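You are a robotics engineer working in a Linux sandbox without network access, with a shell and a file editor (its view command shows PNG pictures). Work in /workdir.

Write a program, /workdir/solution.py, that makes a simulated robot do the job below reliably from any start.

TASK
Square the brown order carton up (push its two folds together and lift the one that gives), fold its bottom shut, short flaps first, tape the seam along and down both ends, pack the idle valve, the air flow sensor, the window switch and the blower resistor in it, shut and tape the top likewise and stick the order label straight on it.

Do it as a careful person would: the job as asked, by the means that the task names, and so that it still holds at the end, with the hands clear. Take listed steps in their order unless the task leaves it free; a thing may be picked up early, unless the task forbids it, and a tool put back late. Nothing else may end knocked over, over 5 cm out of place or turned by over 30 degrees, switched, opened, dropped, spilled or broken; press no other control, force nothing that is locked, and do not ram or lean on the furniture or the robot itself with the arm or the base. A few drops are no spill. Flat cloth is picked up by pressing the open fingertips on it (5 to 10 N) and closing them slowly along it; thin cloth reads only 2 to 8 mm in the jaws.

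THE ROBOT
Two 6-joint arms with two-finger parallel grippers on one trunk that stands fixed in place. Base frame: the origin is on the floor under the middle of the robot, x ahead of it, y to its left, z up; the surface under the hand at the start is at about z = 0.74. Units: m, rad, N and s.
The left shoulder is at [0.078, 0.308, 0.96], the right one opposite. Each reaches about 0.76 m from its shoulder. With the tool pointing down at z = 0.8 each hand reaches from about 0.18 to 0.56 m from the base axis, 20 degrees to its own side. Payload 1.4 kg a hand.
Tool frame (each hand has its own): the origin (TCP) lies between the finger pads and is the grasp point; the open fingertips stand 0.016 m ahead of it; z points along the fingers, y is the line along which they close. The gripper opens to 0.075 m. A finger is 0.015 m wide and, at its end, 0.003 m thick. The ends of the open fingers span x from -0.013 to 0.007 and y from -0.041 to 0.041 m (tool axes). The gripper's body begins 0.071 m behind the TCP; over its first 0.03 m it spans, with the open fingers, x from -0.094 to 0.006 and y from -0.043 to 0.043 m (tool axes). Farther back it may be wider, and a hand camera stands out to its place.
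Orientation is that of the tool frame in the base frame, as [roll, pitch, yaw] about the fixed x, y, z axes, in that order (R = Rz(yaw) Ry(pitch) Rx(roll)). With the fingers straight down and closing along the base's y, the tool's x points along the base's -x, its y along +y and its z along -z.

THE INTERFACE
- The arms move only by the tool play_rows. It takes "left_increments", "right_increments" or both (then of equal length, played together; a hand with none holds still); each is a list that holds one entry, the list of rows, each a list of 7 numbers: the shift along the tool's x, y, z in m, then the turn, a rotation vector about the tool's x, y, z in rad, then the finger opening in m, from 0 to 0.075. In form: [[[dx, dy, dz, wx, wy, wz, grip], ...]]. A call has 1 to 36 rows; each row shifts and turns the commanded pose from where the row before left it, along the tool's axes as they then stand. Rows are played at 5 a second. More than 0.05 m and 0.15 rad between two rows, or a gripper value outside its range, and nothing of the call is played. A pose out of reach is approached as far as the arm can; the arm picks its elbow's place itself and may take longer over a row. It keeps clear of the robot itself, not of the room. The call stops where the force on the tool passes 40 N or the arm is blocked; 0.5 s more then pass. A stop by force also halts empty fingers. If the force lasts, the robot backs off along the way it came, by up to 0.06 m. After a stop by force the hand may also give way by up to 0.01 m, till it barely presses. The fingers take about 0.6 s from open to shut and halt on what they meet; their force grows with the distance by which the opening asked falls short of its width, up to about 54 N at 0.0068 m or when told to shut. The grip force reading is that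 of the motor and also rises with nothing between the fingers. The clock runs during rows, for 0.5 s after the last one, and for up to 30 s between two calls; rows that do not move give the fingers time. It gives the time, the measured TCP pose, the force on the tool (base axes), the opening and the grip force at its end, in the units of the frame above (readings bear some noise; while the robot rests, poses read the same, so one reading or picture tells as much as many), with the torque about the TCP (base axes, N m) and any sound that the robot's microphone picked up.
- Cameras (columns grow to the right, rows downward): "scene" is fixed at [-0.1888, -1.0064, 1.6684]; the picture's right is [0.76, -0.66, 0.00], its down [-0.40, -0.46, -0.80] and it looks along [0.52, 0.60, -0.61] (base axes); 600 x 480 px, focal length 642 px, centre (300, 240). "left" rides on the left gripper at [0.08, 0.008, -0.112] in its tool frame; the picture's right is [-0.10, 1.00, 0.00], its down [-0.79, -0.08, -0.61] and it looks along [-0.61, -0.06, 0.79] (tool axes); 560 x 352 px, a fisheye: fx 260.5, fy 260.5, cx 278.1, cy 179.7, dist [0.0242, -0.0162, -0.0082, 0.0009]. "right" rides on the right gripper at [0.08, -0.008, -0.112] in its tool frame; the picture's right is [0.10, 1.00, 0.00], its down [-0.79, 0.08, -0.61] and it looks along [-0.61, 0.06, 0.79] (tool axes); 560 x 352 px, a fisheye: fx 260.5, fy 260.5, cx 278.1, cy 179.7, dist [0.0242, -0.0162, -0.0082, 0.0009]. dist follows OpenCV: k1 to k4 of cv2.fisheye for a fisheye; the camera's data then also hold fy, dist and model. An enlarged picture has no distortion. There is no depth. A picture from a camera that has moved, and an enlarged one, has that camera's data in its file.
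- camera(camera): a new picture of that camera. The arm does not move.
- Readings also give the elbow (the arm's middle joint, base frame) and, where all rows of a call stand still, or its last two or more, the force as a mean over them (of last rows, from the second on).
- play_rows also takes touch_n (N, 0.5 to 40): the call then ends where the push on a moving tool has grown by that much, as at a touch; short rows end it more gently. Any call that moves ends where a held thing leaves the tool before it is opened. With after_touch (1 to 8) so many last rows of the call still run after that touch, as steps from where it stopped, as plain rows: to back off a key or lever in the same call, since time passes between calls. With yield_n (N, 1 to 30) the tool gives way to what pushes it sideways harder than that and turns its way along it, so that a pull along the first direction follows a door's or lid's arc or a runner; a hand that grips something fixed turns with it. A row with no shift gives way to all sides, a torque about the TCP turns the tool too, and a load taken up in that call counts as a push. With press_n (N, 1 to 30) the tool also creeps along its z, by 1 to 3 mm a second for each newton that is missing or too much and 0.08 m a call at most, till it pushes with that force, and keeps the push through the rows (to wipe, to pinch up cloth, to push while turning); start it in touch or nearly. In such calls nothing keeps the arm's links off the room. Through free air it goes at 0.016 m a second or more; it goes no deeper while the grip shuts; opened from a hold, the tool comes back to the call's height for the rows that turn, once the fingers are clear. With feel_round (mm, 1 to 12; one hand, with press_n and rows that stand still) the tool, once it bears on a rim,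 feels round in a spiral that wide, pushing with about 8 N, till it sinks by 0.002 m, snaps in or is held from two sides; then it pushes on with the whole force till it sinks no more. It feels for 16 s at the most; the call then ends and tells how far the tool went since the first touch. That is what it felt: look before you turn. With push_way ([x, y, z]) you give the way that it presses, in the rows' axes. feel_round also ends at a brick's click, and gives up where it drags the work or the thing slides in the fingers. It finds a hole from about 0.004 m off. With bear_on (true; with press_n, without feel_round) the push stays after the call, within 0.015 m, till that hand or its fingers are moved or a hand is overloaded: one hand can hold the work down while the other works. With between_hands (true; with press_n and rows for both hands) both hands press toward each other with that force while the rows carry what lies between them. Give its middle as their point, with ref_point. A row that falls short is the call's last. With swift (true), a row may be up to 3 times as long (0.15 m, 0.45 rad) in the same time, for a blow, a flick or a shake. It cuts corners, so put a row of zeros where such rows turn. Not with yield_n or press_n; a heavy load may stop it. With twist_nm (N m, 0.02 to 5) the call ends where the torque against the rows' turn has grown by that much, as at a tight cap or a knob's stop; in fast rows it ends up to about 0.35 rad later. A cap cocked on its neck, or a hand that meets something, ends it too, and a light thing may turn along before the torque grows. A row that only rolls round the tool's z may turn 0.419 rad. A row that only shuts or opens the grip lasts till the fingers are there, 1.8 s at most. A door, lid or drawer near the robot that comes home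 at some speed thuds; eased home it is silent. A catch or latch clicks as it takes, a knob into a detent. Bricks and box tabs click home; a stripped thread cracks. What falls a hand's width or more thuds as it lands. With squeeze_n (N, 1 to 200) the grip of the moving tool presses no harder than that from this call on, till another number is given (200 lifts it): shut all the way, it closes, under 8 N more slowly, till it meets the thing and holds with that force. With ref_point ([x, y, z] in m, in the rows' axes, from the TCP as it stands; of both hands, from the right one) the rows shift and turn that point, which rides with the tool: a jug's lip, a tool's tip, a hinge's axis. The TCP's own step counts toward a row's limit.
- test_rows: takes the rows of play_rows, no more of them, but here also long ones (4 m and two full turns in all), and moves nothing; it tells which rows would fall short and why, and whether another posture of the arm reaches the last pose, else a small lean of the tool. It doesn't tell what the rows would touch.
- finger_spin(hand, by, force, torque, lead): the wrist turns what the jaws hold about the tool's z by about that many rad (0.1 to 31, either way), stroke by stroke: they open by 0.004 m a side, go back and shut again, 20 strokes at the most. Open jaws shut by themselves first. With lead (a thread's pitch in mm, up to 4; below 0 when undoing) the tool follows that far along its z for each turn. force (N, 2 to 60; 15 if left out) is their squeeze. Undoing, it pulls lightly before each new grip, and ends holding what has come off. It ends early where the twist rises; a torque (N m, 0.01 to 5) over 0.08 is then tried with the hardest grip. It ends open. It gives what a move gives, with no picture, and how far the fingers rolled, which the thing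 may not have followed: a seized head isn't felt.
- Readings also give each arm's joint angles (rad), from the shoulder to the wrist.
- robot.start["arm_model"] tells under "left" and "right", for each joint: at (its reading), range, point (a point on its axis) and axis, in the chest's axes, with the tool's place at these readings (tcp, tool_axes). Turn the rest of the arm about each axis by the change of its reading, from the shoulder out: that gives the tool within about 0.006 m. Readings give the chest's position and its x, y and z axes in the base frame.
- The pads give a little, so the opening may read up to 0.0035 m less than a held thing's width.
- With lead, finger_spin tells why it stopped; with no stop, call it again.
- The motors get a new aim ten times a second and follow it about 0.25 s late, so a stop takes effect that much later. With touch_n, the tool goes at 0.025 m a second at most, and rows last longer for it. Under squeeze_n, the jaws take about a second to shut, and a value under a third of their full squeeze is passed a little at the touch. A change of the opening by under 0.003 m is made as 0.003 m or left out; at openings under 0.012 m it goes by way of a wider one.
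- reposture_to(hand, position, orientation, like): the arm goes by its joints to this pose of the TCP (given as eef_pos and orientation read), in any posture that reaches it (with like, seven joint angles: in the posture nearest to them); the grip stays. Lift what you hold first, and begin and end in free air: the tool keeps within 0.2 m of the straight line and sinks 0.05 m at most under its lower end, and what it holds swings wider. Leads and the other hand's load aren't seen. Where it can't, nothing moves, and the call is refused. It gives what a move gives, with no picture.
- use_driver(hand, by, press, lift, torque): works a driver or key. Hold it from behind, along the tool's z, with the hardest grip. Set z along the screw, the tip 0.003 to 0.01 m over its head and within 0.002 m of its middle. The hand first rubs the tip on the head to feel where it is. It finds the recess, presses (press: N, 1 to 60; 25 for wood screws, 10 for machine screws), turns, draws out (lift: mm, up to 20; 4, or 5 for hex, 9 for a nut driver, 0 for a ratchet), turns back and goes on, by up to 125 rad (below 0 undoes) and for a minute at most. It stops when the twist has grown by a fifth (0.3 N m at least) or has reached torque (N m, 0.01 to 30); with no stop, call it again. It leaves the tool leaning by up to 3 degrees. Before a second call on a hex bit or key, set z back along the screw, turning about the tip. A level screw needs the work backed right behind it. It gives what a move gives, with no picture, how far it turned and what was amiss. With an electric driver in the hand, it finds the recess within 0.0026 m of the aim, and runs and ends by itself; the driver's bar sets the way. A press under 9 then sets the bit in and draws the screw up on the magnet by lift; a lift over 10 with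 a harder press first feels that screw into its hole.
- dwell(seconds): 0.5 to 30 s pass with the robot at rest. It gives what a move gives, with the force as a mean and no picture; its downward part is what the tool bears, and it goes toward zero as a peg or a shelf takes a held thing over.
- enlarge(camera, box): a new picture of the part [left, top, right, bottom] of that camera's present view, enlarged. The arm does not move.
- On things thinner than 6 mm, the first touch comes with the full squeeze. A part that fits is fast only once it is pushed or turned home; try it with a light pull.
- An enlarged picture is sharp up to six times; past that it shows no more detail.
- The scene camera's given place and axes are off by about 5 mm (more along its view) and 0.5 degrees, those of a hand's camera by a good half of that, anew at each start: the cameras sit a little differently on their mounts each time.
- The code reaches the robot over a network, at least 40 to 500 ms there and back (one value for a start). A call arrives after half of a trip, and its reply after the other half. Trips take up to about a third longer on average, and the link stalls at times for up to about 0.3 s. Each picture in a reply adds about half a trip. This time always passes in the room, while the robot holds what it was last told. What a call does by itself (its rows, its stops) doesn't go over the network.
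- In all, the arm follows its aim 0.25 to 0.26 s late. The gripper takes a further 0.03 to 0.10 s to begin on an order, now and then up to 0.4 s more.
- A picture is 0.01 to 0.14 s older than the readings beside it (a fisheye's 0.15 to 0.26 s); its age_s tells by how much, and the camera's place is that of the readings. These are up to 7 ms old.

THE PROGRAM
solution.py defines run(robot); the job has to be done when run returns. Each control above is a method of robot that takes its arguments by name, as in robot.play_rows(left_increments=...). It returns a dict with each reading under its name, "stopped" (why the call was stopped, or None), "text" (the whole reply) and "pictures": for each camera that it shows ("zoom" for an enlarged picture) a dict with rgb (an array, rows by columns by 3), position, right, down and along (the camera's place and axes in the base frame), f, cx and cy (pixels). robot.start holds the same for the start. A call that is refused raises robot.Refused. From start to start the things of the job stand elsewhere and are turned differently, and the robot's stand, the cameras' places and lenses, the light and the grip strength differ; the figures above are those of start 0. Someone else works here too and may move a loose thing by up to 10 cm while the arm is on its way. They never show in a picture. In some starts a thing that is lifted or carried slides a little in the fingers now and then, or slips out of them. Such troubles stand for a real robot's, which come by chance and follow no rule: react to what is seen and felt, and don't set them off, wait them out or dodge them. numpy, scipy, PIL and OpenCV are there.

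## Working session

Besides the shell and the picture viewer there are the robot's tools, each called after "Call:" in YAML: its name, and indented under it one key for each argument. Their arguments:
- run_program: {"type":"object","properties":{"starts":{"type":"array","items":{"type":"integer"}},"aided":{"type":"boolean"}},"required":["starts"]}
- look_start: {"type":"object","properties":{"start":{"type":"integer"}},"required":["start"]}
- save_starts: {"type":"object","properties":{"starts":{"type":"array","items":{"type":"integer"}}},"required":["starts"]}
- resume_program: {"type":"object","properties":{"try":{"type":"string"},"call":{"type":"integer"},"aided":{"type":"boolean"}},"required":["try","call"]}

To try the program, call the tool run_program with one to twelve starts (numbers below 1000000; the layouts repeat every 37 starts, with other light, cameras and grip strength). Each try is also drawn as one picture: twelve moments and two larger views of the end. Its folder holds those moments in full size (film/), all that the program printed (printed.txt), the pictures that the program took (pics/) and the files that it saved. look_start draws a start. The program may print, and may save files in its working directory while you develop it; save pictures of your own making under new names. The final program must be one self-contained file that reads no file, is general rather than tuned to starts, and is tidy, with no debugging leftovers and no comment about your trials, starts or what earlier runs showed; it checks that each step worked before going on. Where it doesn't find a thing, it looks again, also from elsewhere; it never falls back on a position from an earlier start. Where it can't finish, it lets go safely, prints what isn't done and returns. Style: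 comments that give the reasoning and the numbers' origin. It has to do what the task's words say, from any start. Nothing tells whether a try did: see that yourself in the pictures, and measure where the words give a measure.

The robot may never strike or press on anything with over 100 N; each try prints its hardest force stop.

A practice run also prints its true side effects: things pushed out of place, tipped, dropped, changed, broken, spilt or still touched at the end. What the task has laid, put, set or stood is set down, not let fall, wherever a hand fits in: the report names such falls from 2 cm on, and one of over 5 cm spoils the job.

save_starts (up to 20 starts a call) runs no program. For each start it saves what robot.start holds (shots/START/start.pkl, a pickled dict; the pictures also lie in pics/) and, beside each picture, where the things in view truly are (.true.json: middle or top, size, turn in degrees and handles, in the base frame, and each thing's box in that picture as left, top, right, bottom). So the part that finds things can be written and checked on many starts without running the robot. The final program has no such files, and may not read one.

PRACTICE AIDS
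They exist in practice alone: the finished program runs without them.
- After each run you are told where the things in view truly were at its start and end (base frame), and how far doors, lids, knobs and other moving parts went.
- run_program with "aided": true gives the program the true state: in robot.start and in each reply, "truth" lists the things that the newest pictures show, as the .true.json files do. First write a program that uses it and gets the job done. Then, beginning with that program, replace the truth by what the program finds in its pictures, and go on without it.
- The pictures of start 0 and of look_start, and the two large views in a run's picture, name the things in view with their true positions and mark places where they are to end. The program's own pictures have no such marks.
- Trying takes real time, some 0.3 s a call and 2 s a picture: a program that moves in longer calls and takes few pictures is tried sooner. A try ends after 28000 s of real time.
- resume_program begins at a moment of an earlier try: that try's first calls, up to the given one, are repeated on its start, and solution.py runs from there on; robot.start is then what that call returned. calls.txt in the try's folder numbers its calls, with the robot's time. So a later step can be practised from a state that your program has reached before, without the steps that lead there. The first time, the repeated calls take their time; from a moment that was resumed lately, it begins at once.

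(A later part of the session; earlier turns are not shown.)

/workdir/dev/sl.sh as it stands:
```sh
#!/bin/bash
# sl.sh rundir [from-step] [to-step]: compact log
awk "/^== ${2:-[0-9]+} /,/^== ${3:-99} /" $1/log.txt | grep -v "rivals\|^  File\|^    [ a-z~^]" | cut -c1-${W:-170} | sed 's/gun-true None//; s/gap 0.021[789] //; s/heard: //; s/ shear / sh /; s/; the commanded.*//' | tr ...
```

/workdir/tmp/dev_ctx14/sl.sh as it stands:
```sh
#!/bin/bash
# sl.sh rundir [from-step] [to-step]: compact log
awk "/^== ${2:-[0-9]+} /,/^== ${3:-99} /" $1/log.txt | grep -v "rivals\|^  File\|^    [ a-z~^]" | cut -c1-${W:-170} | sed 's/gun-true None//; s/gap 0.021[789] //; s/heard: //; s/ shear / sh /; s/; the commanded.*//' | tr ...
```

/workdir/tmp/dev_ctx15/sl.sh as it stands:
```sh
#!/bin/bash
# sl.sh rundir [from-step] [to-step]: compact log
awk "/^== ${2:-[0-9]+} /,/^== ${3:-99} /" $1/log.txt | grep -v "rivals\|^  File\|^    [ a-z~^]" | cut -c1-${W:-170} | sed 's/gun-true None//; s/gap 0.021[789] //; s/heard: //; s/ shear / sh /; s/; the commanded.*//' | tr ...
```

```bash
cd /workdir; cat dev/m_carton.py dev/m_view.py dev/m_shove.py
```

```text
# ------------------------------------------------------------------ the carton
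# Sizes between the creases, as measured on the carton; its weight in N as read while it hangs in the jaws.

LONG, SHORT, WALL, FLAP, CARD, CARTON_WEIGHT = 0.24, 0.17, 0.101, 0.085, 0.004, 1.1
NEAR, FAR = ENDS = ("near", "far")
INWARD = {NEAR: 0, RIGHT: 90, FAR: 180, LEFT: 270}
SHUT = dict.fromkeys(INWARD, 90)


class Carton:
    """The opened carton. Its frame lies amid the creases of the end in work, x along the seam, z out of that end.
    Its height runs from there to the other end, with that end's flaps while they are open."""

    def __init__(self, frame, height, shear=0.0, folded=None):
        self.frame, self.height, self.shear = frame, height, shear
        self.folded = dict(folded or dict.fromkeys(INWARD, 0.0))

    @property
    def middle(self):
        return at(self.frame, -WALL / 2 * Z)

    def moved(self, x=0.0, y=0.0, yaw=0.0, shear=0.0):
        move = standing(x, y, yaw, 0)
        return Carton(pose(self.middle) @ move @ pose(-self.middle) @ self.frame, self.height, self.shear + shear, self.folded)

    def crease(self, edge):
        """A frame on a flap's crease, x inward. The short flaps are creased one thickness lower."""
        R, shear = rot(Z, INWARD[edge]), rot(Z, self.shear)
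        if edge in ENDS:
            return self.frame @ pose(R @ (-LONG / 2, 0, -CARD), shear @ R)
        return self.frame @ pose(shear @ R @ (-SHORT / 2, 0, 0), R)

    def flap(self, edge, angle=None):
        """That frame turned with the flap, which runs along its z."""
        return self.crease(edge) @ pose(R=rot(Y, self.folded[edge] if angle is None else angle))

    def boxes(self, **angles):
        boxes = []
        for edge in INWARD:
            crease, half = self.crease(edge), np.array([CARD, SHORT if edge in ENDS else LONG, 0]) / 2
            depth = self.height - 2 * CARD * (edge in ENDS)
            flap = crease @ pose(R=rot(Y, angles.get(edge, self.folded[edge])))
            boxes += [Box(crease, -half - depth * Z, half), Box(flap, -half, half + FLAP * Z)]
        return boxes

    def tape(self, eye):
        """The corners of the tape along the seam, which is 0.048 wide, unless that point sees it only edge on or from behind."""
        strip = Box(self.frame, (-LONG / 2, -0.02, CARD / 2), (LONG / 2, 0.02, CARD / 2))
        return [strip.corners()] if unit(at(inv(self.frame), eye))[2] > 0.25 else []

    def resting(self, table):
        """The four ways in which it may come to rest round its long axis, the nearest first."""
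        points, axis = at(inv(self.frame), np.vstack(corners_of(self.boxes()))), self.frame[:3, 0] * (1, 1, 0)
        middle = (points.min(0) + points.max(0)) / 2
        frames = [held_at(at(self.frame, middle), frame_zx(rot(axis, turn) @ Z, axis), middle) for turn in (0, 90, 180, 270)]
        return [Carton(pose((table - at(frame, points)[:, 2].min()) * Z) @ frame, self.height, self.shear, self.folded)
                for frame in sorted(frames, key=lambda frame: apart(frame, self.frame)[1])]

# ------------------------------------------------------------------ pictures
# Things are told apart by their warmth, the logarithm of red over blue, which shade hardly
# changes. Counted from the blue table's, it is 0.35 for grey, 0.73 for card and over 1.1 for the gun.

class View:
    """One picture. Its frame has x to the right, y down and z along the view."""

    ANGLES = np.linspace(0, 1.3, 400)

    def __init__(self, name, picture):
        self.name, self.rgb = name, np.ascontiguousarray(picture["rgb"])
        self.frame = pose(picture["position"], frame_zx(picture["along"], picture["right"]))
        self.focal = np.array([picture["f"], picture["fy"]])
        self.centre = np.array([picture["cx"], picture["cy"]])
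        self.radii = self.ANGLES * np.polyval([*picture["dist"][::-1], 1], self.ANGLES ** 2)
        self.all_rays = np.float32(self.rays(np.indices(self.rgb.shape[:2])[::-1].transpose(1, 2, 0)))
        self.hidden = self.all_rays[..., 2] < 0.5         # the fisheye's picture ends 60 degrees off its axis
        self.read_colours()

    def read_colours(self):
        logs = np.log(cv2.GaussianBlur(np.float32(self.rgb), (0, 0), 0.6) + 10)
        warmth, light = logs[..., 0] - logs[..., 2], logs.mean(-1)
        blue = (warmth < -0.27) & ~self.hidden
        # The cameras balance their colours as they go; where no table is in sight its usual values serve.
        table = (np.median(warmth[blue]), np.median(light[blue])) if blue.sum() > 3000 else (-0.4, 4.85)
        self.warmth, self.light = warmth - table[0], light - table[1]
        self.off_table = np.zeros_like(blue)
        self.green = logs[..., 1] - (logs[..., 0] + logs[..., 2]) / 2

    def evidence(self, stuff):
        """For each pixel, from 1 if it surely shows that stuff to -1 if surely not."""
        if stuff == "card":
            sure = np.minimum((self.warmth - 0.53) / 0.1, np.maximum(1.2 - self.warmth, 0) / 0.1)
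        elif stuff == "gun":
            sure = np.minimum((self.warmth - 0.53) / 0.1, np.where(self.off_table, (self.warmth - 0.93) / 0.15, 1).clip(0))
        elif stuff == "tape":
            sure = (self.warmth - 0.88) / 0.1
        elif stuff == "red":
            sure = np.minimum((self.warmth - 0.8) / 0.1, (-self.green - 0.12) / 0.08)
        elif stuff == "paper":
            sure = np.minimum((self.light - 0.2) / 0.1, (0.2 - np.abs(self.warmth - 0.36)) / 0.06)
            sure = cv2.morphologyEx(sure, cv2.MORPH_CLOSE, np.ones((7, 7)))       # over the print
        else:                                             # anything but the table
            black = np.minimum((-self.light - 0.75) / 0.2, (self.warmth - 0.09) / 0.06)
            sure = np.maximum.reduce([(self.warmth - 0.17) / 0.08, (self.green - 0.12) / 0.05, black])
        if stuff == "part":                               # none of the four is brown, but for the yellow numbers on them
            sure = np.minimum(sure, cv2.morphologyEx((0.58 - self.warmth) / 0.08, cv2.MORPH_CLOSE, np.ones((21, 21))))
        if stuff in ("card", "gun"):
            # Blur takes about a pixel off these outlines.
            sure = cv2.dilate(sure, cv2.getStructuringElement(cv2.MORPH_CROSS, (3, 3)))
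        return np.float32(np.clip(sure, -1, np.where(self.off_table & (stuff != "red"), 0.25, 1))) * ~self.hidden

    def mark_table(self, outline, height):
        """The floor is as brown as the card, so what is not seen against the table proves little."""
        corners = (np.c_[outline, np.full(len(outline), height)] - self.frame[:3, 3]) @ self.frame[:3, :3]
        self.off_table = (self.all_rays @ np.float32(cross(corners, np.roll(corners, -1, 0)).T) > 0).any(-1)

    def project(self, points):
        local = (np.asarray(points) - self.frame[:3, 3]) @ self.frame[:3, :3]
        radius = np.interp(np.arctan2(length(local[..., :2]), local[..., 2]), self.ANGLES, self.radii)
        return unit(local[..., :2]) * radius[..., None] * self.focal + self.centre

    def rays(self, pixels):
        """In the camera's own axes."""
        flat = (np.asarray(pixels) - self.centre) / self.focal
        angle = np.interp(length(flat), self.radii, self.ANGLES)[..., None]
        return np.concatenate([unit(flat) * np.sin(angle), np.cos(angle)], -1)

    def sample(self, image, points, beyond=0):
        """An image of this picture's size, read where a sheet of points appears."""
        return cv2.remap(np.float32(image), np.float32(self.project(points)), None, cv2.INTER_LINEAR, borderValue=beyond)

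    def hide(self, centres, radii):
        """Mark what these balls cover; those that hold the camera itself cover nothing."""
        local = (centres - self.frame[:3, 3]) @ self.frame[:3, :3]
        ahead = length(local) > radii + 0.05
        cones = np.arcsin((radii[ahead] + 0.004) / length(local[ahead]))
        self.hidden |= (self.all_rays @ np.float32(unit(local[ahead]).T) > np.float32(np.cos(cones))).any(-1)

    def hide_boxes(self, boxes, margin=0.006, nearer=np.inf):
        for box in boxes:
            self.hidden |= box.entry(self.frame[:3, 3], self.all_rays @ self.frame[:3, :3].T, margin) < nearer


class Patch:
    """A view's evidence round a point, as a camera without distortion would show it."""

    def __init__(self, view, stuff, point, radius):
        way = point - view.frame[:3, 3]
        self.frame = pose(view.frame[:3, 3], frame_zx(way, view.frame[:3, 0]))
        self.half = int(np.clip(radius / 0.0012, 70, 180))
        self.focal = self.half / np.tan(np.arcsin(min(radius / length(way), 0.82)))
        rows, columns = (np.indices((2 * self.half, 2 * self.half)) - self.half) / self.focal
        rays = np.dstack([columns, rows, np.ones_like(rows)])
        # Each pixel counts as much as it covers of the real picture, but no more than from 0.4 m away.
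        self.evidence = view.sample(view.evidence(stuff), at(self.frame, rays))
        self.evidence *= (view.focal[0] / self.focal * min(length(way) / 0.4, 1)) ** 2 / length(rays) ** 3

    def under(self, solids):
        """The evidence within the outline of some convex solids, each given by its corners."""
        mask = np.zeros(self.evidence.shape, np.uint8)
        for corners in solids:
            local = (corners - self.frame[:3, 3]) @ self.frame[:3, :3]
            pixels = local[:, :2] / np.maximum(local[:, 2:], 0.01) * self.focal + self.half
            cv2.fillConvexPoly(mask, cv2.convexHull(np.int32(16 * pixels)), 1, shift=4)
        return self.evidence[mask.view(bool)]


def agreement(evidence):
    return evidence.sum() / (np.abs(evidence).sum() + 30)


def fit(patches, model, guess, spread, rounds=20):
    """The numbers for which a model's outline holds the most evidence, found by ever narrower trials.
    Also gives the mean evidence within that outline: near 1 if the thing is really there."""
    random, count = np.random.default_rng(0), 12 + 4 * len(guess)
    middle, shape = np.zeros(len(guess)), np.eye(len(guess))

    def evidence(steps):
        solids = model(*(guess + steps * spread))
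        return np.concatenate([patch.under(solids) for patch in patches])

    for _ in range(rounds):
        trials = random.multivariate_normal(middle, shape, count)
        best = trials[np.argsort([10 * steps @ steps - evidence(steps).sum() for steps in trials])[:count // 4]]
        shape = 0.55 * shape + 0.45 * (best - middle).T @ (best - middle) / len(best)
        middle = best.mean(0)
    return guess + middle * spread, agreement(evidence(middle))


def patches_of(views, stuff, point, radius, most=5):
    """Of the views that show the most of that stuff there."""
    patches = [Patch(view, stuff, np.asarray(point), radius) for view in views]
    return sorted(patches, key=lambda patch: -patch.under([point + radius * Box.SIGNS / 3]).clip(0).sum())[:most]


def corners_of(boxes):
    return [box.corners() for box in boxes]

# ------------------------------------------------------------------ shoving and dragging things over the table

GYRATION = 0.135                              # about how far from its middle the carton bears on the table


def all_standing(xs, ys, yaws, z):
    x, y, yaw = grid(xs, ys, yaws).T
    return pose(np.c_[x, y, 0 * x + z], frame_zx(Z, arm_plane(np.radians(yaw))[0]))


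def at_each(frames, points):
    return points @ np.swapaxes(frames[:, :3, :3], 1, 2) + frames[:, None, :3, 3]


def hull(height, top=FLAP):
    """The carton as one box in its own frame."""
    return Box(pose(), (-LONG / 2 - CARD, -SHORT / 2 - CARD, -height), (LONG / 2 + CARD, SHORT / 2 + CARD, top))


def remoteness(frames, goal):
    """About how far the corners of cartons lie from the goal's. Half a turn changes nothing."""
    return length(frames[..., :2, 3] - goal[:2, 3]) + 0.15 * np.arccos(np.abs(frames[..., :3, 0] @ goal[:3, 0]).clip(0, 1))


class Shoving(Finding):

    def room_round(self, frames, thing, overhang=0.02, boxes=None):
        """How clear of the other things and of the table's edge a box would be in each frame."""
        points = at_each(frames, thing.points())
        return np.min([box.distance(points).min(1) for box in boxes or self.boxes("carton")]
                      + [within(self.outline, points).min(1) + overhang], 0)

    def better_place(self, frame, places, cost_at, gain):
        """The nearby place that makes the next step easiest, if it gains that much over the present one."""
        now = cost_at(frame)
        costs = [cost_at(place) + 3 * remoteness(place, frame) for place in places if now > gain]
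        print('  cost here %.1f best %.1f' % (now, min(costs, default=now)))
        return places[np.argmin(costs)] if min(costs, default=now) < now - gain else None

    def shove_carton(self, goal):
        carton = self.carton
        carton.frame = self.shove(carton.frame, hull(carton.height, 0).placed(carton.frame), GYRATION, goal, self.solids["carton"])
        self.find_carton()

    def plan_shove(self, side, edge, inward, depth, moves, boxes):
        """The pose in which the shut fingers reach that deep past a point of an upper edge, and its cost."""
        R = attitudes(side, edge, range(-30, 61, 10), range(-60, 61, 15), range(-100, 101, 25))
        R = R[(rise(R, -inward) > -35) & (rise(R, Z) > 15)]
        tips, ridges = (ends @ np.swapaxes(R, 1, 2) for ends in (RIDGE_START, RIDGE_WAY))
        lowest = tips[..., 2].min(1, keepdims=True)
        under = np.concatenate([tips, tips + ridges * ((lowest + depth - tips[..., 2]) / ridges[..., 2]).clip(0)[..., None]], 1)
        foremost = under[np.arange(len(R)), (under @ inward).argmax(1)]
        options = pose(edge - np.c_[foremost[:, :2], lowest + depth], R)
        return self.easiest(side, options, [pose(-0.018 * inward), *moves], boxes, over(10 - rise(R, -inward), 45),
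                            touching=4, opening=0, alone=True)

    def shove(self, frame, thing, gyration, goal, own):
        """One push with a fingertip on a side of a box, towards the goal and with a second push in mind. frame lies at the
        thing's balance; own are its boxes among the solids. Gives the frame that should result."""
        boxes, shape = self.boxes(*own), thing.placed(inv(frame))
        depth, stride, pushes = min(2 * thing.half[2], 0.03), gyration / 27, []
        for turn, aside in product(INWARD.values(), np.linspace(-0.7, 0.7, 5)):
            inward, along = rot(Z, turn).T[:2]
            spot = at(shape.frame, (aside * along - inward + Z) * shape.half)
            # With dry friction it slides along the push and turns by the push's leverage.
            step = pose(stride * inward, turn_by(stride * cross(spot, inward) * Z / gyration ** 2))
            where = at(frame, spot), frame[:3, :3] @ inward, depth
            cost, side = min((self.plan_shove(side, *where, [], boxes)[1], side) for side in SIDES)
            if cost < 4 and min(box.distance(where[0] - 0.018 * where[1] - depth * Z) for box in boxes) > 0.008:
                pushes += [(cost, side, where, np.array([np.linalg.matrix_power(step, k) for k in range(0, count, 2)]))
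                           for count in range(3, 20, 2)]
        if not pushes:
            return frame
        ease, steps = np.array([push[0] for push in pushes]) / 100, np.array([push[3][-1] for push in pushes])
        first = remoteness(frame @ steps, goal)
        second = (remoteness((frame @ steps)[:, None] @ steps, goal) + ease + 0.015).min(1)
        wanted = min(0.03, self.room_round(frame[None], shape, 0.05, boxes)[0])
        costs = 0.25 * first + np.minimum(first, second) + over(wanted - self.room_round(frame @ steps, shape, 0.05, boxes), 0.08)
        plans = []
        for k in np.argsort(costs + ease)[:40]:
            _, side, where, way = pushes[k]
            if len(plans) < 8:
                moves = frame @ way @ inv(frame)
                T, cost = self.plan_shove(side, *where, moves[-1:], boxes)
                plans += [(costs[k] + cost / 100 + over(cost - 4, 10), side, where[1], T, moves, cost)] * bool(cost < 6)
        if not plans:
            return frame
        _, side, inward, T, moves, cost = min(plans, key=lambda plan: plan[0])
        note(self, side, [T], [cost, 1000 + 1000 * remoteness(frame, goal), 1000 + 1000 * remoteness(moves[-1] @ frame, goal)])
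        print('  shove from', frame[:2, 3].round(3), round(heading(frame[:3, 0])), 'to', (moves[-1] @ frame)[:2, 3].round(3), round(heading((moves[-1] @ frame)[:3, 0])), 'goal', goal[:2, 3].round(3), round(heading(goal[:3, 0])))
        off = pose(-0.018 * inward) @ T
        self.make_room(side)
        self.go(side, pose(0.03 * Z) @ off, 0)
        self.line({side: off}, pace=0.008, push={side: -Z * (thing.half[2] < 0.02)})       # by a low thing it slides on the table
        self.line({side: list(moves @ T)}, pace=0.008)
        self.line({side: [moves[-1] @ off, pose(0.03 * Z) @ moves[-1] @ off]}, pace=0.012, push={side: 0 * Z})
        return moves[-1] @ frame

    def plan_drag(self, side, track, boxes):
        R = attitudes(side, track.mean(0), range(0, 76, 5), rolls=range(-45, 46, 15))
        steps = [poking(spot, R, Z) for spot in track]
        # The thing may hang back by a step, and the arm must not be stretched straight then.
        liking = [1 + R[:, 2, 2] + over(-inverse(side, before)[1], 0.05) for before in steps[:1] + steps[:-1]]
        return self.choose(side, steps, [boxes] * len(track), liking, touching=4, opening=0, alone=True)

    def drag(self, tracks, press, boxes):
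        """Fingertips bear on a thing's top and take it along their tracks. The table holds back with some 0.4 of the pressure."""
        ways = {side: self.plan_drag(side, track, boxes)[0] for side, track in tracks.items()}
        for side, track in tracks.items(): note(self, side, ways[side], [self.plan_drag(side, track, boxes)[1], 1000 + 1000 * length(track[-1] - track[0])])
        for side in SIDES:
            self.park(side)
        for side, way in ways.items():
            self.go(side, pose(0.025 * Z) @ way[0], 0)
        self.settle(*ways, within=0.003)
        self.line({side: way[0] for side, way in ways.items()}, pace=0.008)
        self.stay(ways, 3, push=dict.fromkeys(ways, -press * Z))
        self.line(ways, pace=0.006, rest=2, push={side: press * (0.4 * unit(track[-1] - track[0]) - Z) for side, track in tracks.items()})
        for side in ways: trace(self, side, 'there')
        self.line({side: pose(0.04 * Z) @ way[-1] for side, way in ways.items()}, pace=0.008, push=dict.fromkeys(ways, 0 * Z))

    def draw_in(self, frame, own, spot, press, costs_of):
        """Drag a thing by one spot to a place nearby where it is much easier to take, if there is one. Gives its frame."""
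        boxes, shifts = self.boxes(*own), grid(*[np.linspace(-0.1, 0.1, 9)] * 2, [0])
        room = np.min([self.room_round(pose(share * shifts), box, 0, boxes) for box in own for share in (0.5, 1)], 0)
        staying = length(shifts).argmin()
        costs = costs_of(pose(shifts) @ frame) + over(min(0.02, room[staying]) - room, 0.003) + 10 * length(shifts)
        track = at(frame, spot) + np.linspace(0, shifts[costs.argmin()], 3)
        cost, side = min((self.plan_drag(side, track, boxes)[1], side) for side in SIDES)
        print('  draw in: %.1f to %.1f, reach %.1f' % (costs[staying], costs.min(), cost), shifts[costs.argmin()])
        if cost > 8 or costs.min() > 0.7 * costs[staying]:
            return frame
        self.drag({side: track}, press, boxes)
        return pose(track[-1] - track[0]) @ frame
```

```bash
cd /workdir; cat dev/m_plan.py dev/m_erect.py; cat dev/x_run.py dev/sum.sh
```

```text
# ------------------------------------------------------------------ choosing poses and ways

def grid(*values):
    return np.stack(np.meshgrid(*values, indexing="ij"), -1).reshape(-1, len(values)).astype(float)


def over(excess, tolerance):
    """A cost that is 0 without excess and 1 at the tolerance."""
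    return (np.maximum(excess, 0) / tolerance) ** 2


def attitudes(side, point, leans=range(-30, 81, 10), swings=range(-45, 46, 15), rolls=range(-105, 106, 15)):
    """Tool orientations near a point: leaning away from the shoulder, swung to the side and rolled (degrees)."""
    lean, swing, roll = grid(leans, swings, rolls).T
    q = np.stack([heading(point - FOOT[side]) + 0 * lean, 0 * lean, 0 * lean, 180 - lean, swing, roll], -1)
    return forward(side, np.radians(q))[:, :3, :3]


def rise(R, normal):
    """By how many degrees the shut fingers rise from a face that their tips touch."""
    return np.degrees(np.arcsin((unit(RIDGE_WAY) @ np.swapaxes(R, -1, -2) @ normal).min(-1)))


def poking(point, R, normal):
    """Tool poses that put the foremost corner of the shut fingertips on a point of a face."""
    corners = RIDGE_START @ np.swapaxes(R, 1, 2)
    return pose(point - corners[np.arange(len(R)), (corners @ normal).argmin(1)], R)


def swept(side, way, *load):
    """The balls (x, y, z, radius) that an arm fills on its way."""
    centres, radii = body_balls(side, inverse(side, np.array(way))[0], 0.022, *load)
    return np.c_[centres.reshape(-1, 3), np.tile(radii, len(way))]


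def other(side):
    return LEFT if side == RIGHT else RIGHT


class Planner(Arms):
    """Arms that know what stands round them."""

    def __init__(self, robot):
        super().__init__(robot)
        self.table = 0.74
        self.solids = {"trunk": TRUNK}

    def boxes(self, *without):
        """All solids but these, given by name or as boxes."""
        return [box for name, boxes in self.solids.items() for box in boxes if name not in without and box not in without]

    def gaps(self, side, q, boxes, opening=None, alone=False, load=None):
        """The centre of each ball of the arm and how clear it is of the table, the boxes and the other arm."""
        arm, mate = self.arm[side], self.arm[other(side)]
        load = arm.load if load is None else load
        centres, radii = body_balls(side, q, arm.grip if opening is None else opening, load)
        free = centres[..., 2] - self.table
        for box in boxes:
            free = np.minimum(free, box.distance(centres))
        # The hand and its load may also meet their own upper arm, whose balls come last.
        riding = len(FINGER) * 2 + len(PALM) + len(load)
        own = length(centres[..., :riding, None, :] - centres[..., None, -4:, :]) - radii[-4:]
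        free[..., :riding] = np.minimum(free[..., :riding], own.min(-1))
        if not alone:
            balls, sizes = body_balls(mate.side, mate.q, mate.grip, mate.load)
            free = np.minimum(free, (cdist(centres.reshape(-1, 3), balls) - sizes).min(-1).reshape(free.shape))
        return centres, free - radii

    def strain(self, side, poses, boxes, touching=2, **how):
        """Joint angles, and a cost that passes 1 as a joint nears its limit or a ball, but the first few, a box."""
        q, room = inverse(side, poses)
        cost = over(0.2 - room, 0.12) + 100 * (room < 0)
        near = room > -0.1
        free = self.gaps(side, q[near], boxes, **how)[1][:, touching:]
        cost[near] += ((np.maximum(0.025 - free, 0) / 0.018) ** 3).max(-1)
        return q, cost

    def choose(self, side, steps, boxes=None, liking=None, **how):
        """One pose from each step's options, so that the whole way is easy, clear and smooth. Gives its worst cost too."""
        total = before = None
        trail = []
        for k, options in enumerate(steps):
            q, cost = self.strain(side, options, boxes[k] if boxes else self.boxes(), **how)
            cost = cost + (liking[k] if liking else 0)
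            keep = np.argsort(cost)[:400]
            q, cost = q[keep], cost[keep]
            onward = np.zeros((len(q), 1)) if k == 0 else total + 3 * cdist(q, before, "sqeuclidean")
            trail.append((options[keep], cost, onward.argmin(1)))
            total, before = cost + onward.min(1), q
        way, worst, index = [], 0, total.argmin()
        for options, cost, came_from in trail[::-1]:
            way, worst, index = [options[index]] + way, max(worst, cost[index]), came_from[index]
        return way, worst

    def easiest(self, side, options, moves, boxes, liking=0, **how):
        """The option that is best at its worst when it is carried through these moves, and that cost."""
        costs = np.zeros(len(options))
        for k, move in enumerate(moves):
            hopeful = np.argsort(costs + liking)[:600 if k else None]
            costs[np.setdiff1d(np.arange(len(costs)), hopeful)] = np.inf
            costs[hopeful] = np.maximum(costs[hopeful], self.strain(side, move @ options[hopeful], boxes, **how)[1])
        return options[(costs + liking).argmin()], (costs + liking).min()

    def beside(self, side, options, lift, boxes, opening, taken):
        """The easiest of these poses, reached from that high above, that keeps off the balls taken by the other arm."""
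        q, cost = self.strain(side, options, boxes, touching=4, opening=opening, alone=True)
        cost += self.strain(side, pose(lift * Z) @ options, boxes, touching=4, opening=opening, alone=True)[1]
        good = np.argsort(cost)[:2500]
        centres, radii = body_balls(side, q[good], opening)
        free = (cdist(centres.reshape(-1, 3), taken[:, :3]) - taken[:, 3]).min(1).reshape(len(good), -1) - radii
        cost = cost[good] + (np.maximum(0.04 - free.min(1), 0) / 0.025) ** 3 + (1 + options[good, 2, 2])
        note(self, side, [options[good[cost.argmin()]]], [cost.min(), 1000 + 1000 * free.min(1)[cost.argmin()]])
        return options[good[cost.argmin()]]

    def route(self, side, goal, opening):
        """A clear joint path: the shortest way through a cloud of postures, checked link by link."""
        arm, boxes = self.arm[side], self.boxes()
        ends = np.array([arm.q, goal])
        opening = max(opening, arm.grip)
        end_centres, end_free = self.gaps(side, ends, boxes, opening)

        def link(a, b, step):
            return np.linspace(a, b, 2 + int(np.abs((b - a) * SWEEP).max() / step))

        def clear(a, b, margin):
            # The ends may lie close to something, so the margin opens like a funnel from them.
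            centres, free = self.gaps(side, link(a, b, 0.008), boxes, opening)
            funnel = (end_free[:, None] + 0.2 * length(centres - end_centres[:, None])).min(0)
            return (free > np.minimum(margin, funnel - 0.004)).all()

        random = np.random.default_rng(0)
        tools = forward(side, ends)[random.integers(2, size=150)]
        away = random.uniform((-0.1, -0.1, 0), (0.06, 0.1, 0.25), (150, 3)) - 0.05 * tools[:, :3, 2]
        backed, room = inverse(side, pose(away * random.uniform(0.2, 1, (150, 1))) @ tools)
        loose = ends[0] + random.uniform(size=(150, 1)) * (goal - ends[0]) + random.normal(0, 0.35, (150, 6))
        raised = [q - (0, shoulder, 0, 0, 0, 0) for q in np.linspace(*ends, 5) for shoulder in (0.2, 0.4, 0.6, 0.8)]
        # A long way over something is found sooner among few postures.
        clouds = [np.vstack([backed[room > 0.03][:count], np.clip(more, LOW + 0.1, HIGH - 0.1)]) for count, more in ((150, loose), (12, raised))]
        for margin, cloud in product((0.03, 0.015, 0.005), clouds):
            nodes = np.array([*ends, *(q for q in cloud if clear(q, q, margin))]) if not clear(*ends, margin) else ends
            lengths = cdist(nodes * SWEEP, nodes * SWEEP) + 0.02
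            for _ in range(300):
                before = dijkstra(lengths, indices=0, return_predecessors=True)[1]
                if before[1] < 0:
                    break
                chain = [1]
                while chain[0]:
                    chain.insert(0, before[chain[0]])
                links = list(zip(chain, chain[1:]))
                blocked = [pair for pair in links if not clear(*nodes[list(pair)], margin)]
                if not blocked:
                    return [q for pair in links for q in [*link(*nodes[list(pair)], 0.03)[1:], nodes[pair[1]]]]
                for pair in blocked:
                    lengths[pair] = 0
        raise Missed("the %s arm finds no clear way" % side)

    def go(self, side, T, opening=None):
        """Through free air to a pose."""
        opening = self.arm[side].grip if opening is None else opening
        goal, room = inverse(side, T)
        if room < -0.05:
            raise Missed("the %s arm cannot reach" % side)
        self.play({side: self.route(side, np.clip(goal, LOW, HIGH), opening)}, push={side: 0 * Z}, grip={side: opening})
        if apart(self.arm[side].tool, T)[0] > 0.05:
            raise Missed("the %s arm is blocked on its way" % side)

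    def go_both(self, poses):
        """With shut jaws. The arm whose goal is the clearer of the other arm goes first."""
        room = {side: self.gaps(side, inverse(side, T)[0], [], 0)[1][6:].min() for side, T in poses.items()}
        first = max(room, key=room.get)
        if room[first] < 0.02:
            self.make_room(first)
        for side in (first, other(first)):
            self.go(side, poses[side], 0)

    def park(self, side):
        """Drawn in and turned outward, high above the table."""
        T = forward(side, np.radians([-5 if side == LEFT else -35, -15, 85, 75, 0, 0]))
        if apart(T, self.arm[side].aim)[0] > 0.01:
            self.go(side, T)

    def make_room(self, side):
        self.park(other(side))

    def set_down(self, side, way):
        """Down along these poses, open just enough, and back."""
        arm = self.arm[side]
        self.go(side, way[0])
        self.settle(side, within=0.003)
        self.line({side: way[1:]}, pace=0.008)
        trace(self, side, 'down %.4f' % arm.gap)
        arm.empty()
        self.stay([side])
        self.set_grip(side, min(max(arm.gap, 0.04) + 0.016, OPEN))
        self.line({side: way[-2::-1]}, pace=0.014)

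    def let_go(self):
        """After a mishap: stop pushing, draw the hands up, put back what they still hold, and park them."""
        for side, arm in self.arm.items():
            if not (arm.holding and len(arm.load)):
                arm.empty()
                self.set_grip(side, min(arm.gap + 0.02, OPEN), push={side: 0 * Z})
            with suppress(Failed):
                self.line({side: pose(0.04 * Z - 0.02 * arm.aim[:3, 2]) @ arm.aim}, pace=0.008, push={side: 0 * Z})
        for side in SIDES + SIDES:            # the first may have to wait for the second
            with suppress(Failed):
                if self.arm[side].holding:
                    self.set_down(side, [pose(z * Z) @ self.arm[side].taken_at for z in (0.05, 0)])
                self.arm[side].empty()
                self.park(side)

# ------------------------------------------------------------------ squaring the carton up

# The hinges of the lower and of the raised fold, in the flat carton's frame. It gapes by 2 degrees, which gives a push
# only 3.5 mm of leverage, and each millimetre that a fingertip bears beside a hinge takes half a millimetre of that away.
FOLDS = np.array([[-LONG / 2, 0, 0.003], [LONG / 2 + SHORT, 0, 0.0105]])
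FLAT = np.array([(LONG + SHORT) / 2, WALL / 2 + FLAP, 0.012])      # half its length, half its width, and its height
FLAT_TOP = pose((SHORT / 2, 0, FLAT[2]))


def prodding(flat, fold, higher=0.0):
    """Tool poses with one finger on the table and a corner of the other on a fold, and how unlike the best one each is."""
    inward = -np.sign(fold[0])
    tilt, aside, twist, turned = grid(range(20, 51, 5), range(-55, 56, 5), range(-40, 41, 10), (1, -1)).T
    pointing = inward * np.tan(np.radians(tilt))[:, None] * X + np.tan(np.radians(aside))[:, None] * Y - Z
    R = frame_zy(pointing, turned[:, None] * arm_plane(np.radians(twist))[0])
    corners = RIDGE_START @ np.swapaxes(R, 1, 2)
    corners = np.take_along_axis(corners, np.argsort(-inward * corners[..., :1], 1), 1)
    behind = np.concatenate([corners[:, 1:] - corners[:, :1], RIDGE_WAY @ np.swapaxes(R, 1, 2)], 1)
    sharp = np.degrees(np.arctan2(-inward * behind[..., 0], np.abs(behind[..., 2]))).min(1)
    parting = inward * turned[:, None] * R[:, :, 1]
    opening = (fold[2] + higher + np.minimum(behind[:, :3, 2].min(1), 0)) / np.maximum(parting[:, 2], 0.01)
    liking = (np.maximum(12 - sharp, 0) / 12) ** 2 + (aside / 100) ** 2 + (twist / 80) ** 2 + (np.minimum(opening, 0) / 0.002) ** 2
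    good = (liking < 1.5) & (parting[:, 2] > 0.25)
    tips = corners[:, 0] + parting * opening[:, None] / 2
    return (flat @ pose(fold + higher * Z - tips, R))[good], liking[good]


def fold_arc(flat, angle, radius=SHORT):
    """How the fold that gives has moved when the carton has opened by that angle."""
    return pose(flat[:3, :3] @ (rot(Y, -angle) @ (radius * X) - SHORT * X))


class Erecting(Shoving):

    def plan_opening(self, flat, higher=0.0):
        """The hand that lifts, its pose on the raised fold, the other's pose on the lower fold, and the cost."""
        along = flat[:3, 0]
        lifter, boxes = RIGHT if along[1] < 0.3 else LEFT, self.boxes("carton")
        options, liking = prodding(flat, FOLDS[0])
        stop, first = self.easiest(other(lifter), options, [pose(-0.008 * along), pose(0.03 * Z - 0.01 * along)], boxes, liking,
                                   touching=4, opening=0, alone=True)
        options, liking = prodding(flat, FOLDS[1], higher)
        lift, second = self.easiest(lifter, options, [fold_arc(flat, angle) for angle in (90, 45, 136)] + [pose(0.01 * along)], boxes, liking,
                                    touching=4, opening=0.015, alone=True)
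        # Leaning over, its wall hangs 44 degrees above the table beyond the lower fold.
        wall = at(flat @ pose(FOLDS[0], rot(Y, -136)), grid(np.linspace(0.04, SHORT, 6), np.linspace(-1, 1, 7) * FLAT[1], [0]))
        return lifter, lift, stop, max(first, second) + over(0.015 - min(box.distance(wall).min() for box in boxes), 0.01)

    def look_for_flat(self):
        points, views = at(self.flat @ FLAT_TOP, Box.SIGNS * FLAT * 1.2), []
        for side in SIDES:
            self.park(side)
        for again in range(3):
            views += [self.look_at(side, points, 0.42, again) for side in SIDES]
            with suppress(Failed):
                return self.find_flat(views)
        raise Failed("the flat carton is not in sight")

    def clear_flat(self):
        """Drag the flat carton to where both hands get at its folds."""
        card, hands = Box(pose(), -FLAT, FLAT * (1, 1, 0)), Box(pose(), (-FLAT[0] - 0.04, -0.03, 0), (FLAT[0] + 0.04, 0.02, 0))
        for attempt in range(8):
            top = self.flat @ FLAT_TOP
            yaw = heading(top[:3, 0])
            places = all_standing(np.arange(0.36, 0.55, 0.025), np.arange(-0.45, 0, 0.025), np.clip(yaw, (-100, -115), (-80, -70)), top[2, 3])
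            places = places[self.room_round(places, card, 0.07) > 0.012]
            costs = over(0.05 - self.room_round(places, hands, 1), 0.04) + 10 * remoteness(places, top)
            goal = self.better_place(top, places[np.argsort(costs)[:50:2]], lambda place: self.plan_opening(place @ inv(FLAT_TOP))[3], 1.3 + 0.2 * attempt)
            if goal is None:
                return
            # 40 degrees at a time keep the two hands side by side.
            frames = np.array([between(top, goal, t) for t in np.linspace(0, 0.7 / max(apart(top, goal)[1], 0.7), 5)])
            spots = np.array([(-0.04, 0.1, -0.002), (-0.04, -0.1, -0.002)]) @ frames[2, :3, :3]
            self.drag(dict(zip(SIDES, at_each(frames, spots).swapaxes(0, 1))), 6, self.boxes("carton"))
            self.flat = frames[-1] @ inv(FLAT_TOP)
            self.solids["carton"] = flat_boxes(self.flat)
            self.look_for_flat()
            print('  flat now', (self.flat @ FLAT_TOP)[:2, 3].round(3), round(heading(self.flat[:3, 0])))

    def square_up(self):
        """The hands' height is known to a millimetre or two, so a fold that does not give is tried higher and lower."""
        for higher in (0, 0.0015, -0.0015, 0.003, 0.0007, -0.0007, 0.002, -0.003):
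            self.clear_flat()
            try:
                if self.open_carton(higher):
                    return self.find_carton(shear=6)
            except Failed as trouble:
                print("MISSED", trouble)
                self.let_go()
            self.look_for_flat()
        raise Failed("the carton does not open")

    def open_carton(self, higher=0.0):
        """One fingertip stands behind the lower fold. The other pushes the raised fold towards it and lifts it.
        Tells whether the fold gave."""
        along = self.flat[:3, 0]
        flat = pose(-0.005 * along) @ self.flat            # where it will lie once it is pushed up to the first fingertip
        lifter, lift, stop, cost = self.plan_opening(flat, higher)
        stopper = other(lifter)
        note(self, lifter, [lift], [cost]); note(self, stopper, [stop], [cost])

        def push(angle, force):
            """Gives how much farther apart the fingertips stay than the folds would be."""
            inward = flat[:3, :3] @ rot(Y, -0.45 * angle) @ -X
            self.line({lifter: fold_arc(flat, angle) @ lift, stopper: stop}, pace=0.004 if angle < 20 else 0.01, rest=3 * (angle < 10),
                      push={lifter: force * inward, stopper: 0.65 * force * along - 0.2 * force * Z})
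            trace(self, stopper, angle, 1); trace(self, lifter, angle)
            lifting, stopping = (self.arm[side].tip - at(self.arm[side].aim, TIP) for side in (lifter, stopper))
            return (lifting - stopping) @ along

        self.go_both({lifter: pose(0.014 * along + 0.03 * Z) @ lift, stopper: pose(0.03 * Z) @ stop})
        self.set_grip(lifter, 2 * (at(lift, RIDGE_START)[:, 2].min() - self.table) / abs(lift[2, 1]), 1)
        self.settle(*SIDES)
        self.line({stopper: stop, lifter: pose(0.014 * along) @ lift}, pace=0.006, push=dict.fromkeys(SIDES, -Z))
        self.line({lifter: lift}, pace=0.004)
        print('gap', self.arm[lifter].grip, self.arm[lifter].gap); trace(self, lifter, 'in', 1)
        # The fold gives from about 10 N on. The arms bend by some 6 mm; more, and a fingertip has slipped off.
        gave = push(0, 7) > -0.016
        if gave:
            for angle, force in ((0, 11), (6, 13), (7, 20), (16, 15)):
                push(angle, force)
            # If the carton has risen flat instead, its folds are now 0.024 farther apart.
            gave = -0.02 < push(40, 7) < 0.003
        if not gave:
            self.line({lifter: pose(0.004 * Z) @ lift, stopper: stop}, pace=0.008, push={lifter: -3 * along, stopper: -Z})
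            self.line({lifter: [pose(0.012 * along + z * Z) @ lift for z in (0.004, 0.04)], stopper: [stop, pose(0.04 * Z) @ stop]},
                      pace=0.008, push=dict.fromkeys(SIDES, 0 * Z))
            return False
        for angle in (60, 80):
            push(angle, 6)
        self.lean_over(lifter, lift, flat, 136, 25)
        return True

    def lean_over(self, side, groove, flat, until, seconds):
        """The corners spring back by some 45 degrees, so the carton is held leaning that far past square.
        The fingertip bears down on it, or it would slide away instead."""
        def on_top(angle):
            return pose(0.003 * Z - 0.01 * flat[:3, 0]) @ fold_arc(flat, angle) @ groove

        self.line({side: on_top(85)}, pace=0.004, push={side: -9 * Z})
        self.line({other(side): pose(0.03 * Z - 0.01 * flat[:3, 0]) @ self.arm[other(side)].aim}, pace=0.01, push={other(side): 0 * Z})
        self.solids["carton"] = [Box(flat, (-0.12, -0.14, 0), (0.15, 0.14, 0.18))]
        self.make_room(side)
        trace(self, side, 85)
        self.line({side: [on_top(angle) for angle in np.linspace(95, until, 5)]}, pace=0.01, push={side: -3 * Z})
        self.wait(seconds)
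        trace(self, side, until)
        self.line({side: [on_top(angle) for angle in np.linspace(until, 105, 4)] + [pose(0.035 * Z) @ on_top(95)]}, pace=0.012, push={side: 0 * Z})
        self.expect(Carton(flat @ pose((0, -WALL / 2, (SHORT + CARD) / 2), rot(X, 90)), WALL + FLAP))
import builtins,traceback
if not DRY:
    _LOG=open('log.txt','w')
    def print(*a,**k): k.pop('file',0); builtins.print(*a,file=_LOG,flush=True,**k)
def run(robot):
    global TRACE
    TRACE=not DRY
    g=Job(robot); steps=g.steps(); k=FIRST
    if RESUME and not DRY: load(g,*RESUME); FIX(g)
    try:
        for k in range(0 if DRY else FIRST,LAST):
            print('== %d %s [%d] t=%.0f'%(k,steps[k][0],NCALL[0],g.readings['clock']))
            g.persist(steps[k][1]); save(g,'s%d'%(k+1) if k else 'found')
        builtins.print('DONE',LAST)
    except (Failed,robot.Refused) as e:
        if DRY: raise
        print(traceback.format_exc()); builtins.print('FAILED step',k,e)
    except Exception:
        print(traceback.format_exc()); raise
    g.let_go(); DRY or box_true(g)
RESUME=None; FIRST=0; LAST=13; LIMIT=9000; FIX=lambda g:None
#!/bin/bash
# sum.sh rundir... : steps and troubles of each run on one line
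for d in "$@"; do echo -n "${d##*start}: "; grep -h "^==\|MISSED\|Failed\|Missed\|SAVED held\|SAVED short\|^quarter\|^shove\|^drag r\|^drag l\|thud" $d/log.txt | sed -E 's/^== ([0-9]+).*\[([0-9]+)\].*/|\1@\2/; s/SAVED (held|short).*/\1/; s/^(quarter|shove|drag).*/\1/; s/MISSED (.{0,34}).*/M(\1)/; s/.*(Failed|Missed): (.{0,40}).*/F(\2)/; s/.*\[([0-9]+)\].*thud.*/thud\1/' | grep -v raise | uniq -c | awk '{n=$1; $1=""; printf "%s%s", $0, (n>1?"x" n:"")}'; echo; done
```

```bash
cd /workdir; dev/sl.sh runs/094_start106 1 4 | cut -c1-3000; echo ------; dev/sl.sh runs/094_start105 3 5 | cut -c1-2500
```

```text
== 1 making room [29] t=50|SAVED s2 after call 29 t=50|== 2 squaring the carton up [29] t=50| cost here 0.4 best 0.4|open_carton right[0.62] [(-22, 29, -46)]|open_carton left[0.62] [(34, -15, -34)]|gap 0.012007350257802515 0.0119| r in err [-2 -12 5] [-1 -7 1] l 0 err [-3 0 -1] [0 2 2] r 0 err [6 16 13] [-1 -5 -1]| cost here 0.5 best 0.5|open_carton right[0.83] [(-22, 29, -45)]|open_carton left[0.83] [(34, -15, -34)]|gap 0.014579828866060084 0.0151| r in err [-3 -7 4] [-2 -5 2] l 0 err [-6 2 -3] [1 5 4] r 0 err [7 17 12] [-1 -4 -0]| cost here 1.2 best 1.2|open_carton right[2.42] [(-22, 29, -44)]|open_carton left[2.42] [(33, -16, -33)]|gap 0.009434871649544945 0.0099| r in err [-4 -6 4] [-1 -7 1] l 0 err [-3 1 -2] [2 4 3] r 0 err [2 6 6] [-3 -6 -2]| l 0 err [-2 1 -2] [2 8 3] r 0 err [3 10 7] [-5 -9 -1]| l 6 err [-0 2 -2] [4 8 6] r 6 err [1 16 6] [-6 -13 -2]| l 7 err [4 3 -2] [6 13 8] r 7 err [-1 27 12] [-9 -18 -1]| l 16 err [5 5 -2] [4 11 6] r 16 err [-2 25 4] [-7 -15 -4]| l 40 err [-14 -10 1] [-1 2 2] r 40 err [2 33 10] [0 -3 -1]| cost here 0.2 best 0.2|open_carton right[0.28] [(-23, 28, -47)]|open_carton left[0.28] [(34, -14, -35)]|gap 0.017152307474317275 0.0171| r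 in err [-3 -6 4] [-2 -7 1] l 0 err [-4 -1 -2] [0 7 5] r 0 err [6 17 9] [-2 -6 -1]| cost here 0.3 best 0.3|open_carton right[0.39] [(-23, 29, -46)]|open_carton left[0.39] [(34, -15, -35)]|gap 0.013207840274989205 0.013| r in err [-2 -9 4] [-0 -7 1] l 0 err [-6 2 -2] [2 6 5] r 0 err [5 3 6] [-2 -7 -0]| l 0 err [-7 1 -2] [3 8 5] r 0 err [5 6 6] [-3 -12 -1]| l 6 err [-4 2 -2] [4 10 6] r 6 err [3 11 4] [-5 -13 -1]| l 7 err [-4 0 -1] [5 15 9] r 7 err [4 14 8] [-6 -20 0]| l 16 err [-4 1 -2] [5 10 7] r 16 err [0 15 4] [-5 -16 -2]| l 40 err [-28 -21 4] [-1 0 2] r 40 err [6 35 13] [0 -4 -1]| cost here 0.1 best 0.1|open_carton right[0.07] [(-22, 22, -46)]|open_carton left[0.07] [(28, -17, -43)]|gap 0.013022471453463032 0.013| r in err [-3 -8 4] [-2 -7 2] l 0 err [-2 0 -2] [3 4 5] r 0 err [3 4 5] [-2 -6 -1]| l 0 err [-2 -1 -1] [2 8 6] r 0 err [4 6 5] [-3 -13 -0]| l 6 err [-1 -0 -1] [2 11 7] r 6 err [3 11 3] [-5 -15 -1]| l 7 err [1 -0 -1] [7 13 8] r 7 err [2 17 6] [-7 -19 0]| l 16 err [2 1 -1] [3 12 7] r 16 err [-1 17 3] [-5 -15 -0]| l 40 err [3 3 -2] [2 6 2] r 40 err [-6 -16 -28] [-4 -13 -11]| cost here 0.1 best 0.1|open_carton right[0.13] [(-20, 24, -50)]|open_carton left[0.13] [(25, -19, -46)]|gap 0.018433237501166065 0.018| r in err [-4 -10 5] [-1 -7 1] l 0 err [-3 -0 -2] [-2 8 3] r 0 err [4 20 12] [-2 -3 -1]| cost here 0.1 best 0.1|open_carton right[0.08] [(-20, 25, -49)]|open_carton left[0.08] [(25, -20, -46)]|gap 0.008659942500699746 0.0099| r in err [-4 -10 5] [-1 -7 1] l 0 err [-8 -0 -2] [-0 5 3] r 0 err [2 2 5] [-2 -8 -1]| l 0 err [-8 -2 -2] [2 5 4] r 0 err [3 4 6] [-4 -10 -1]| l 6 err [-3 1 -2] [0 12 6] r 6 err [1 12 5] [-4 -14 -2]| l 7 err [-1 2 -2] [4 16 9] r 7 err [0 20 9] [-7 -18 -0]| l 16 err [-0 3 -2] [5 10 7] r 16 err [-0 18 4] [-5 -15 -0]| l 40 err [1 4 -2] [0 3 2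] r 40 err [-4
------
== 3 standing it up [55] t=150|workplace right[0.86] [(57, 61, -29)]|workplace right[1.76] [(58, 61, -28)]| work cost inf|workplace right[1.76] [(58, 61, -28)]|carry_towards right[1.25 1045 1000 ] [(-26, -47, 7), (8, -29, -105)]| r pinch 0.0031 err [11 -4 16] [-1 -1 -1]| r over 0.0031 err [16 8 30] [-5 -2 2]| seen [70] t=195 match 0.853 [0.493 -0.238 0.865] yaw -61.5 sh 7.5 moved [53 12] | true bbf=4 lw=105 [-9 -39 -22] -17.2| seen [74] t=202 match 0.571 [0.535 -0.22 0.865] yaw -46.4 sh -1.5 moved [95 30] | true bbf=4 lw=90 [-8 -30 -23] -2.5| seen [78] t=208 match 0.591 [0.531 -0.222 0.865] yaw -45.9 sh -0.7 moved [91 28] | true bbf=4 lw=90 [-12 -32 -23] -1.9|Traceback (most recent call last):|<run_path>.Failed: the carton does not stand as it should|| t=226.9 bbf=4 box [0.542 -0.191 0.887] yaw -44.1 z [0.15 0.15 -0.98]|
```

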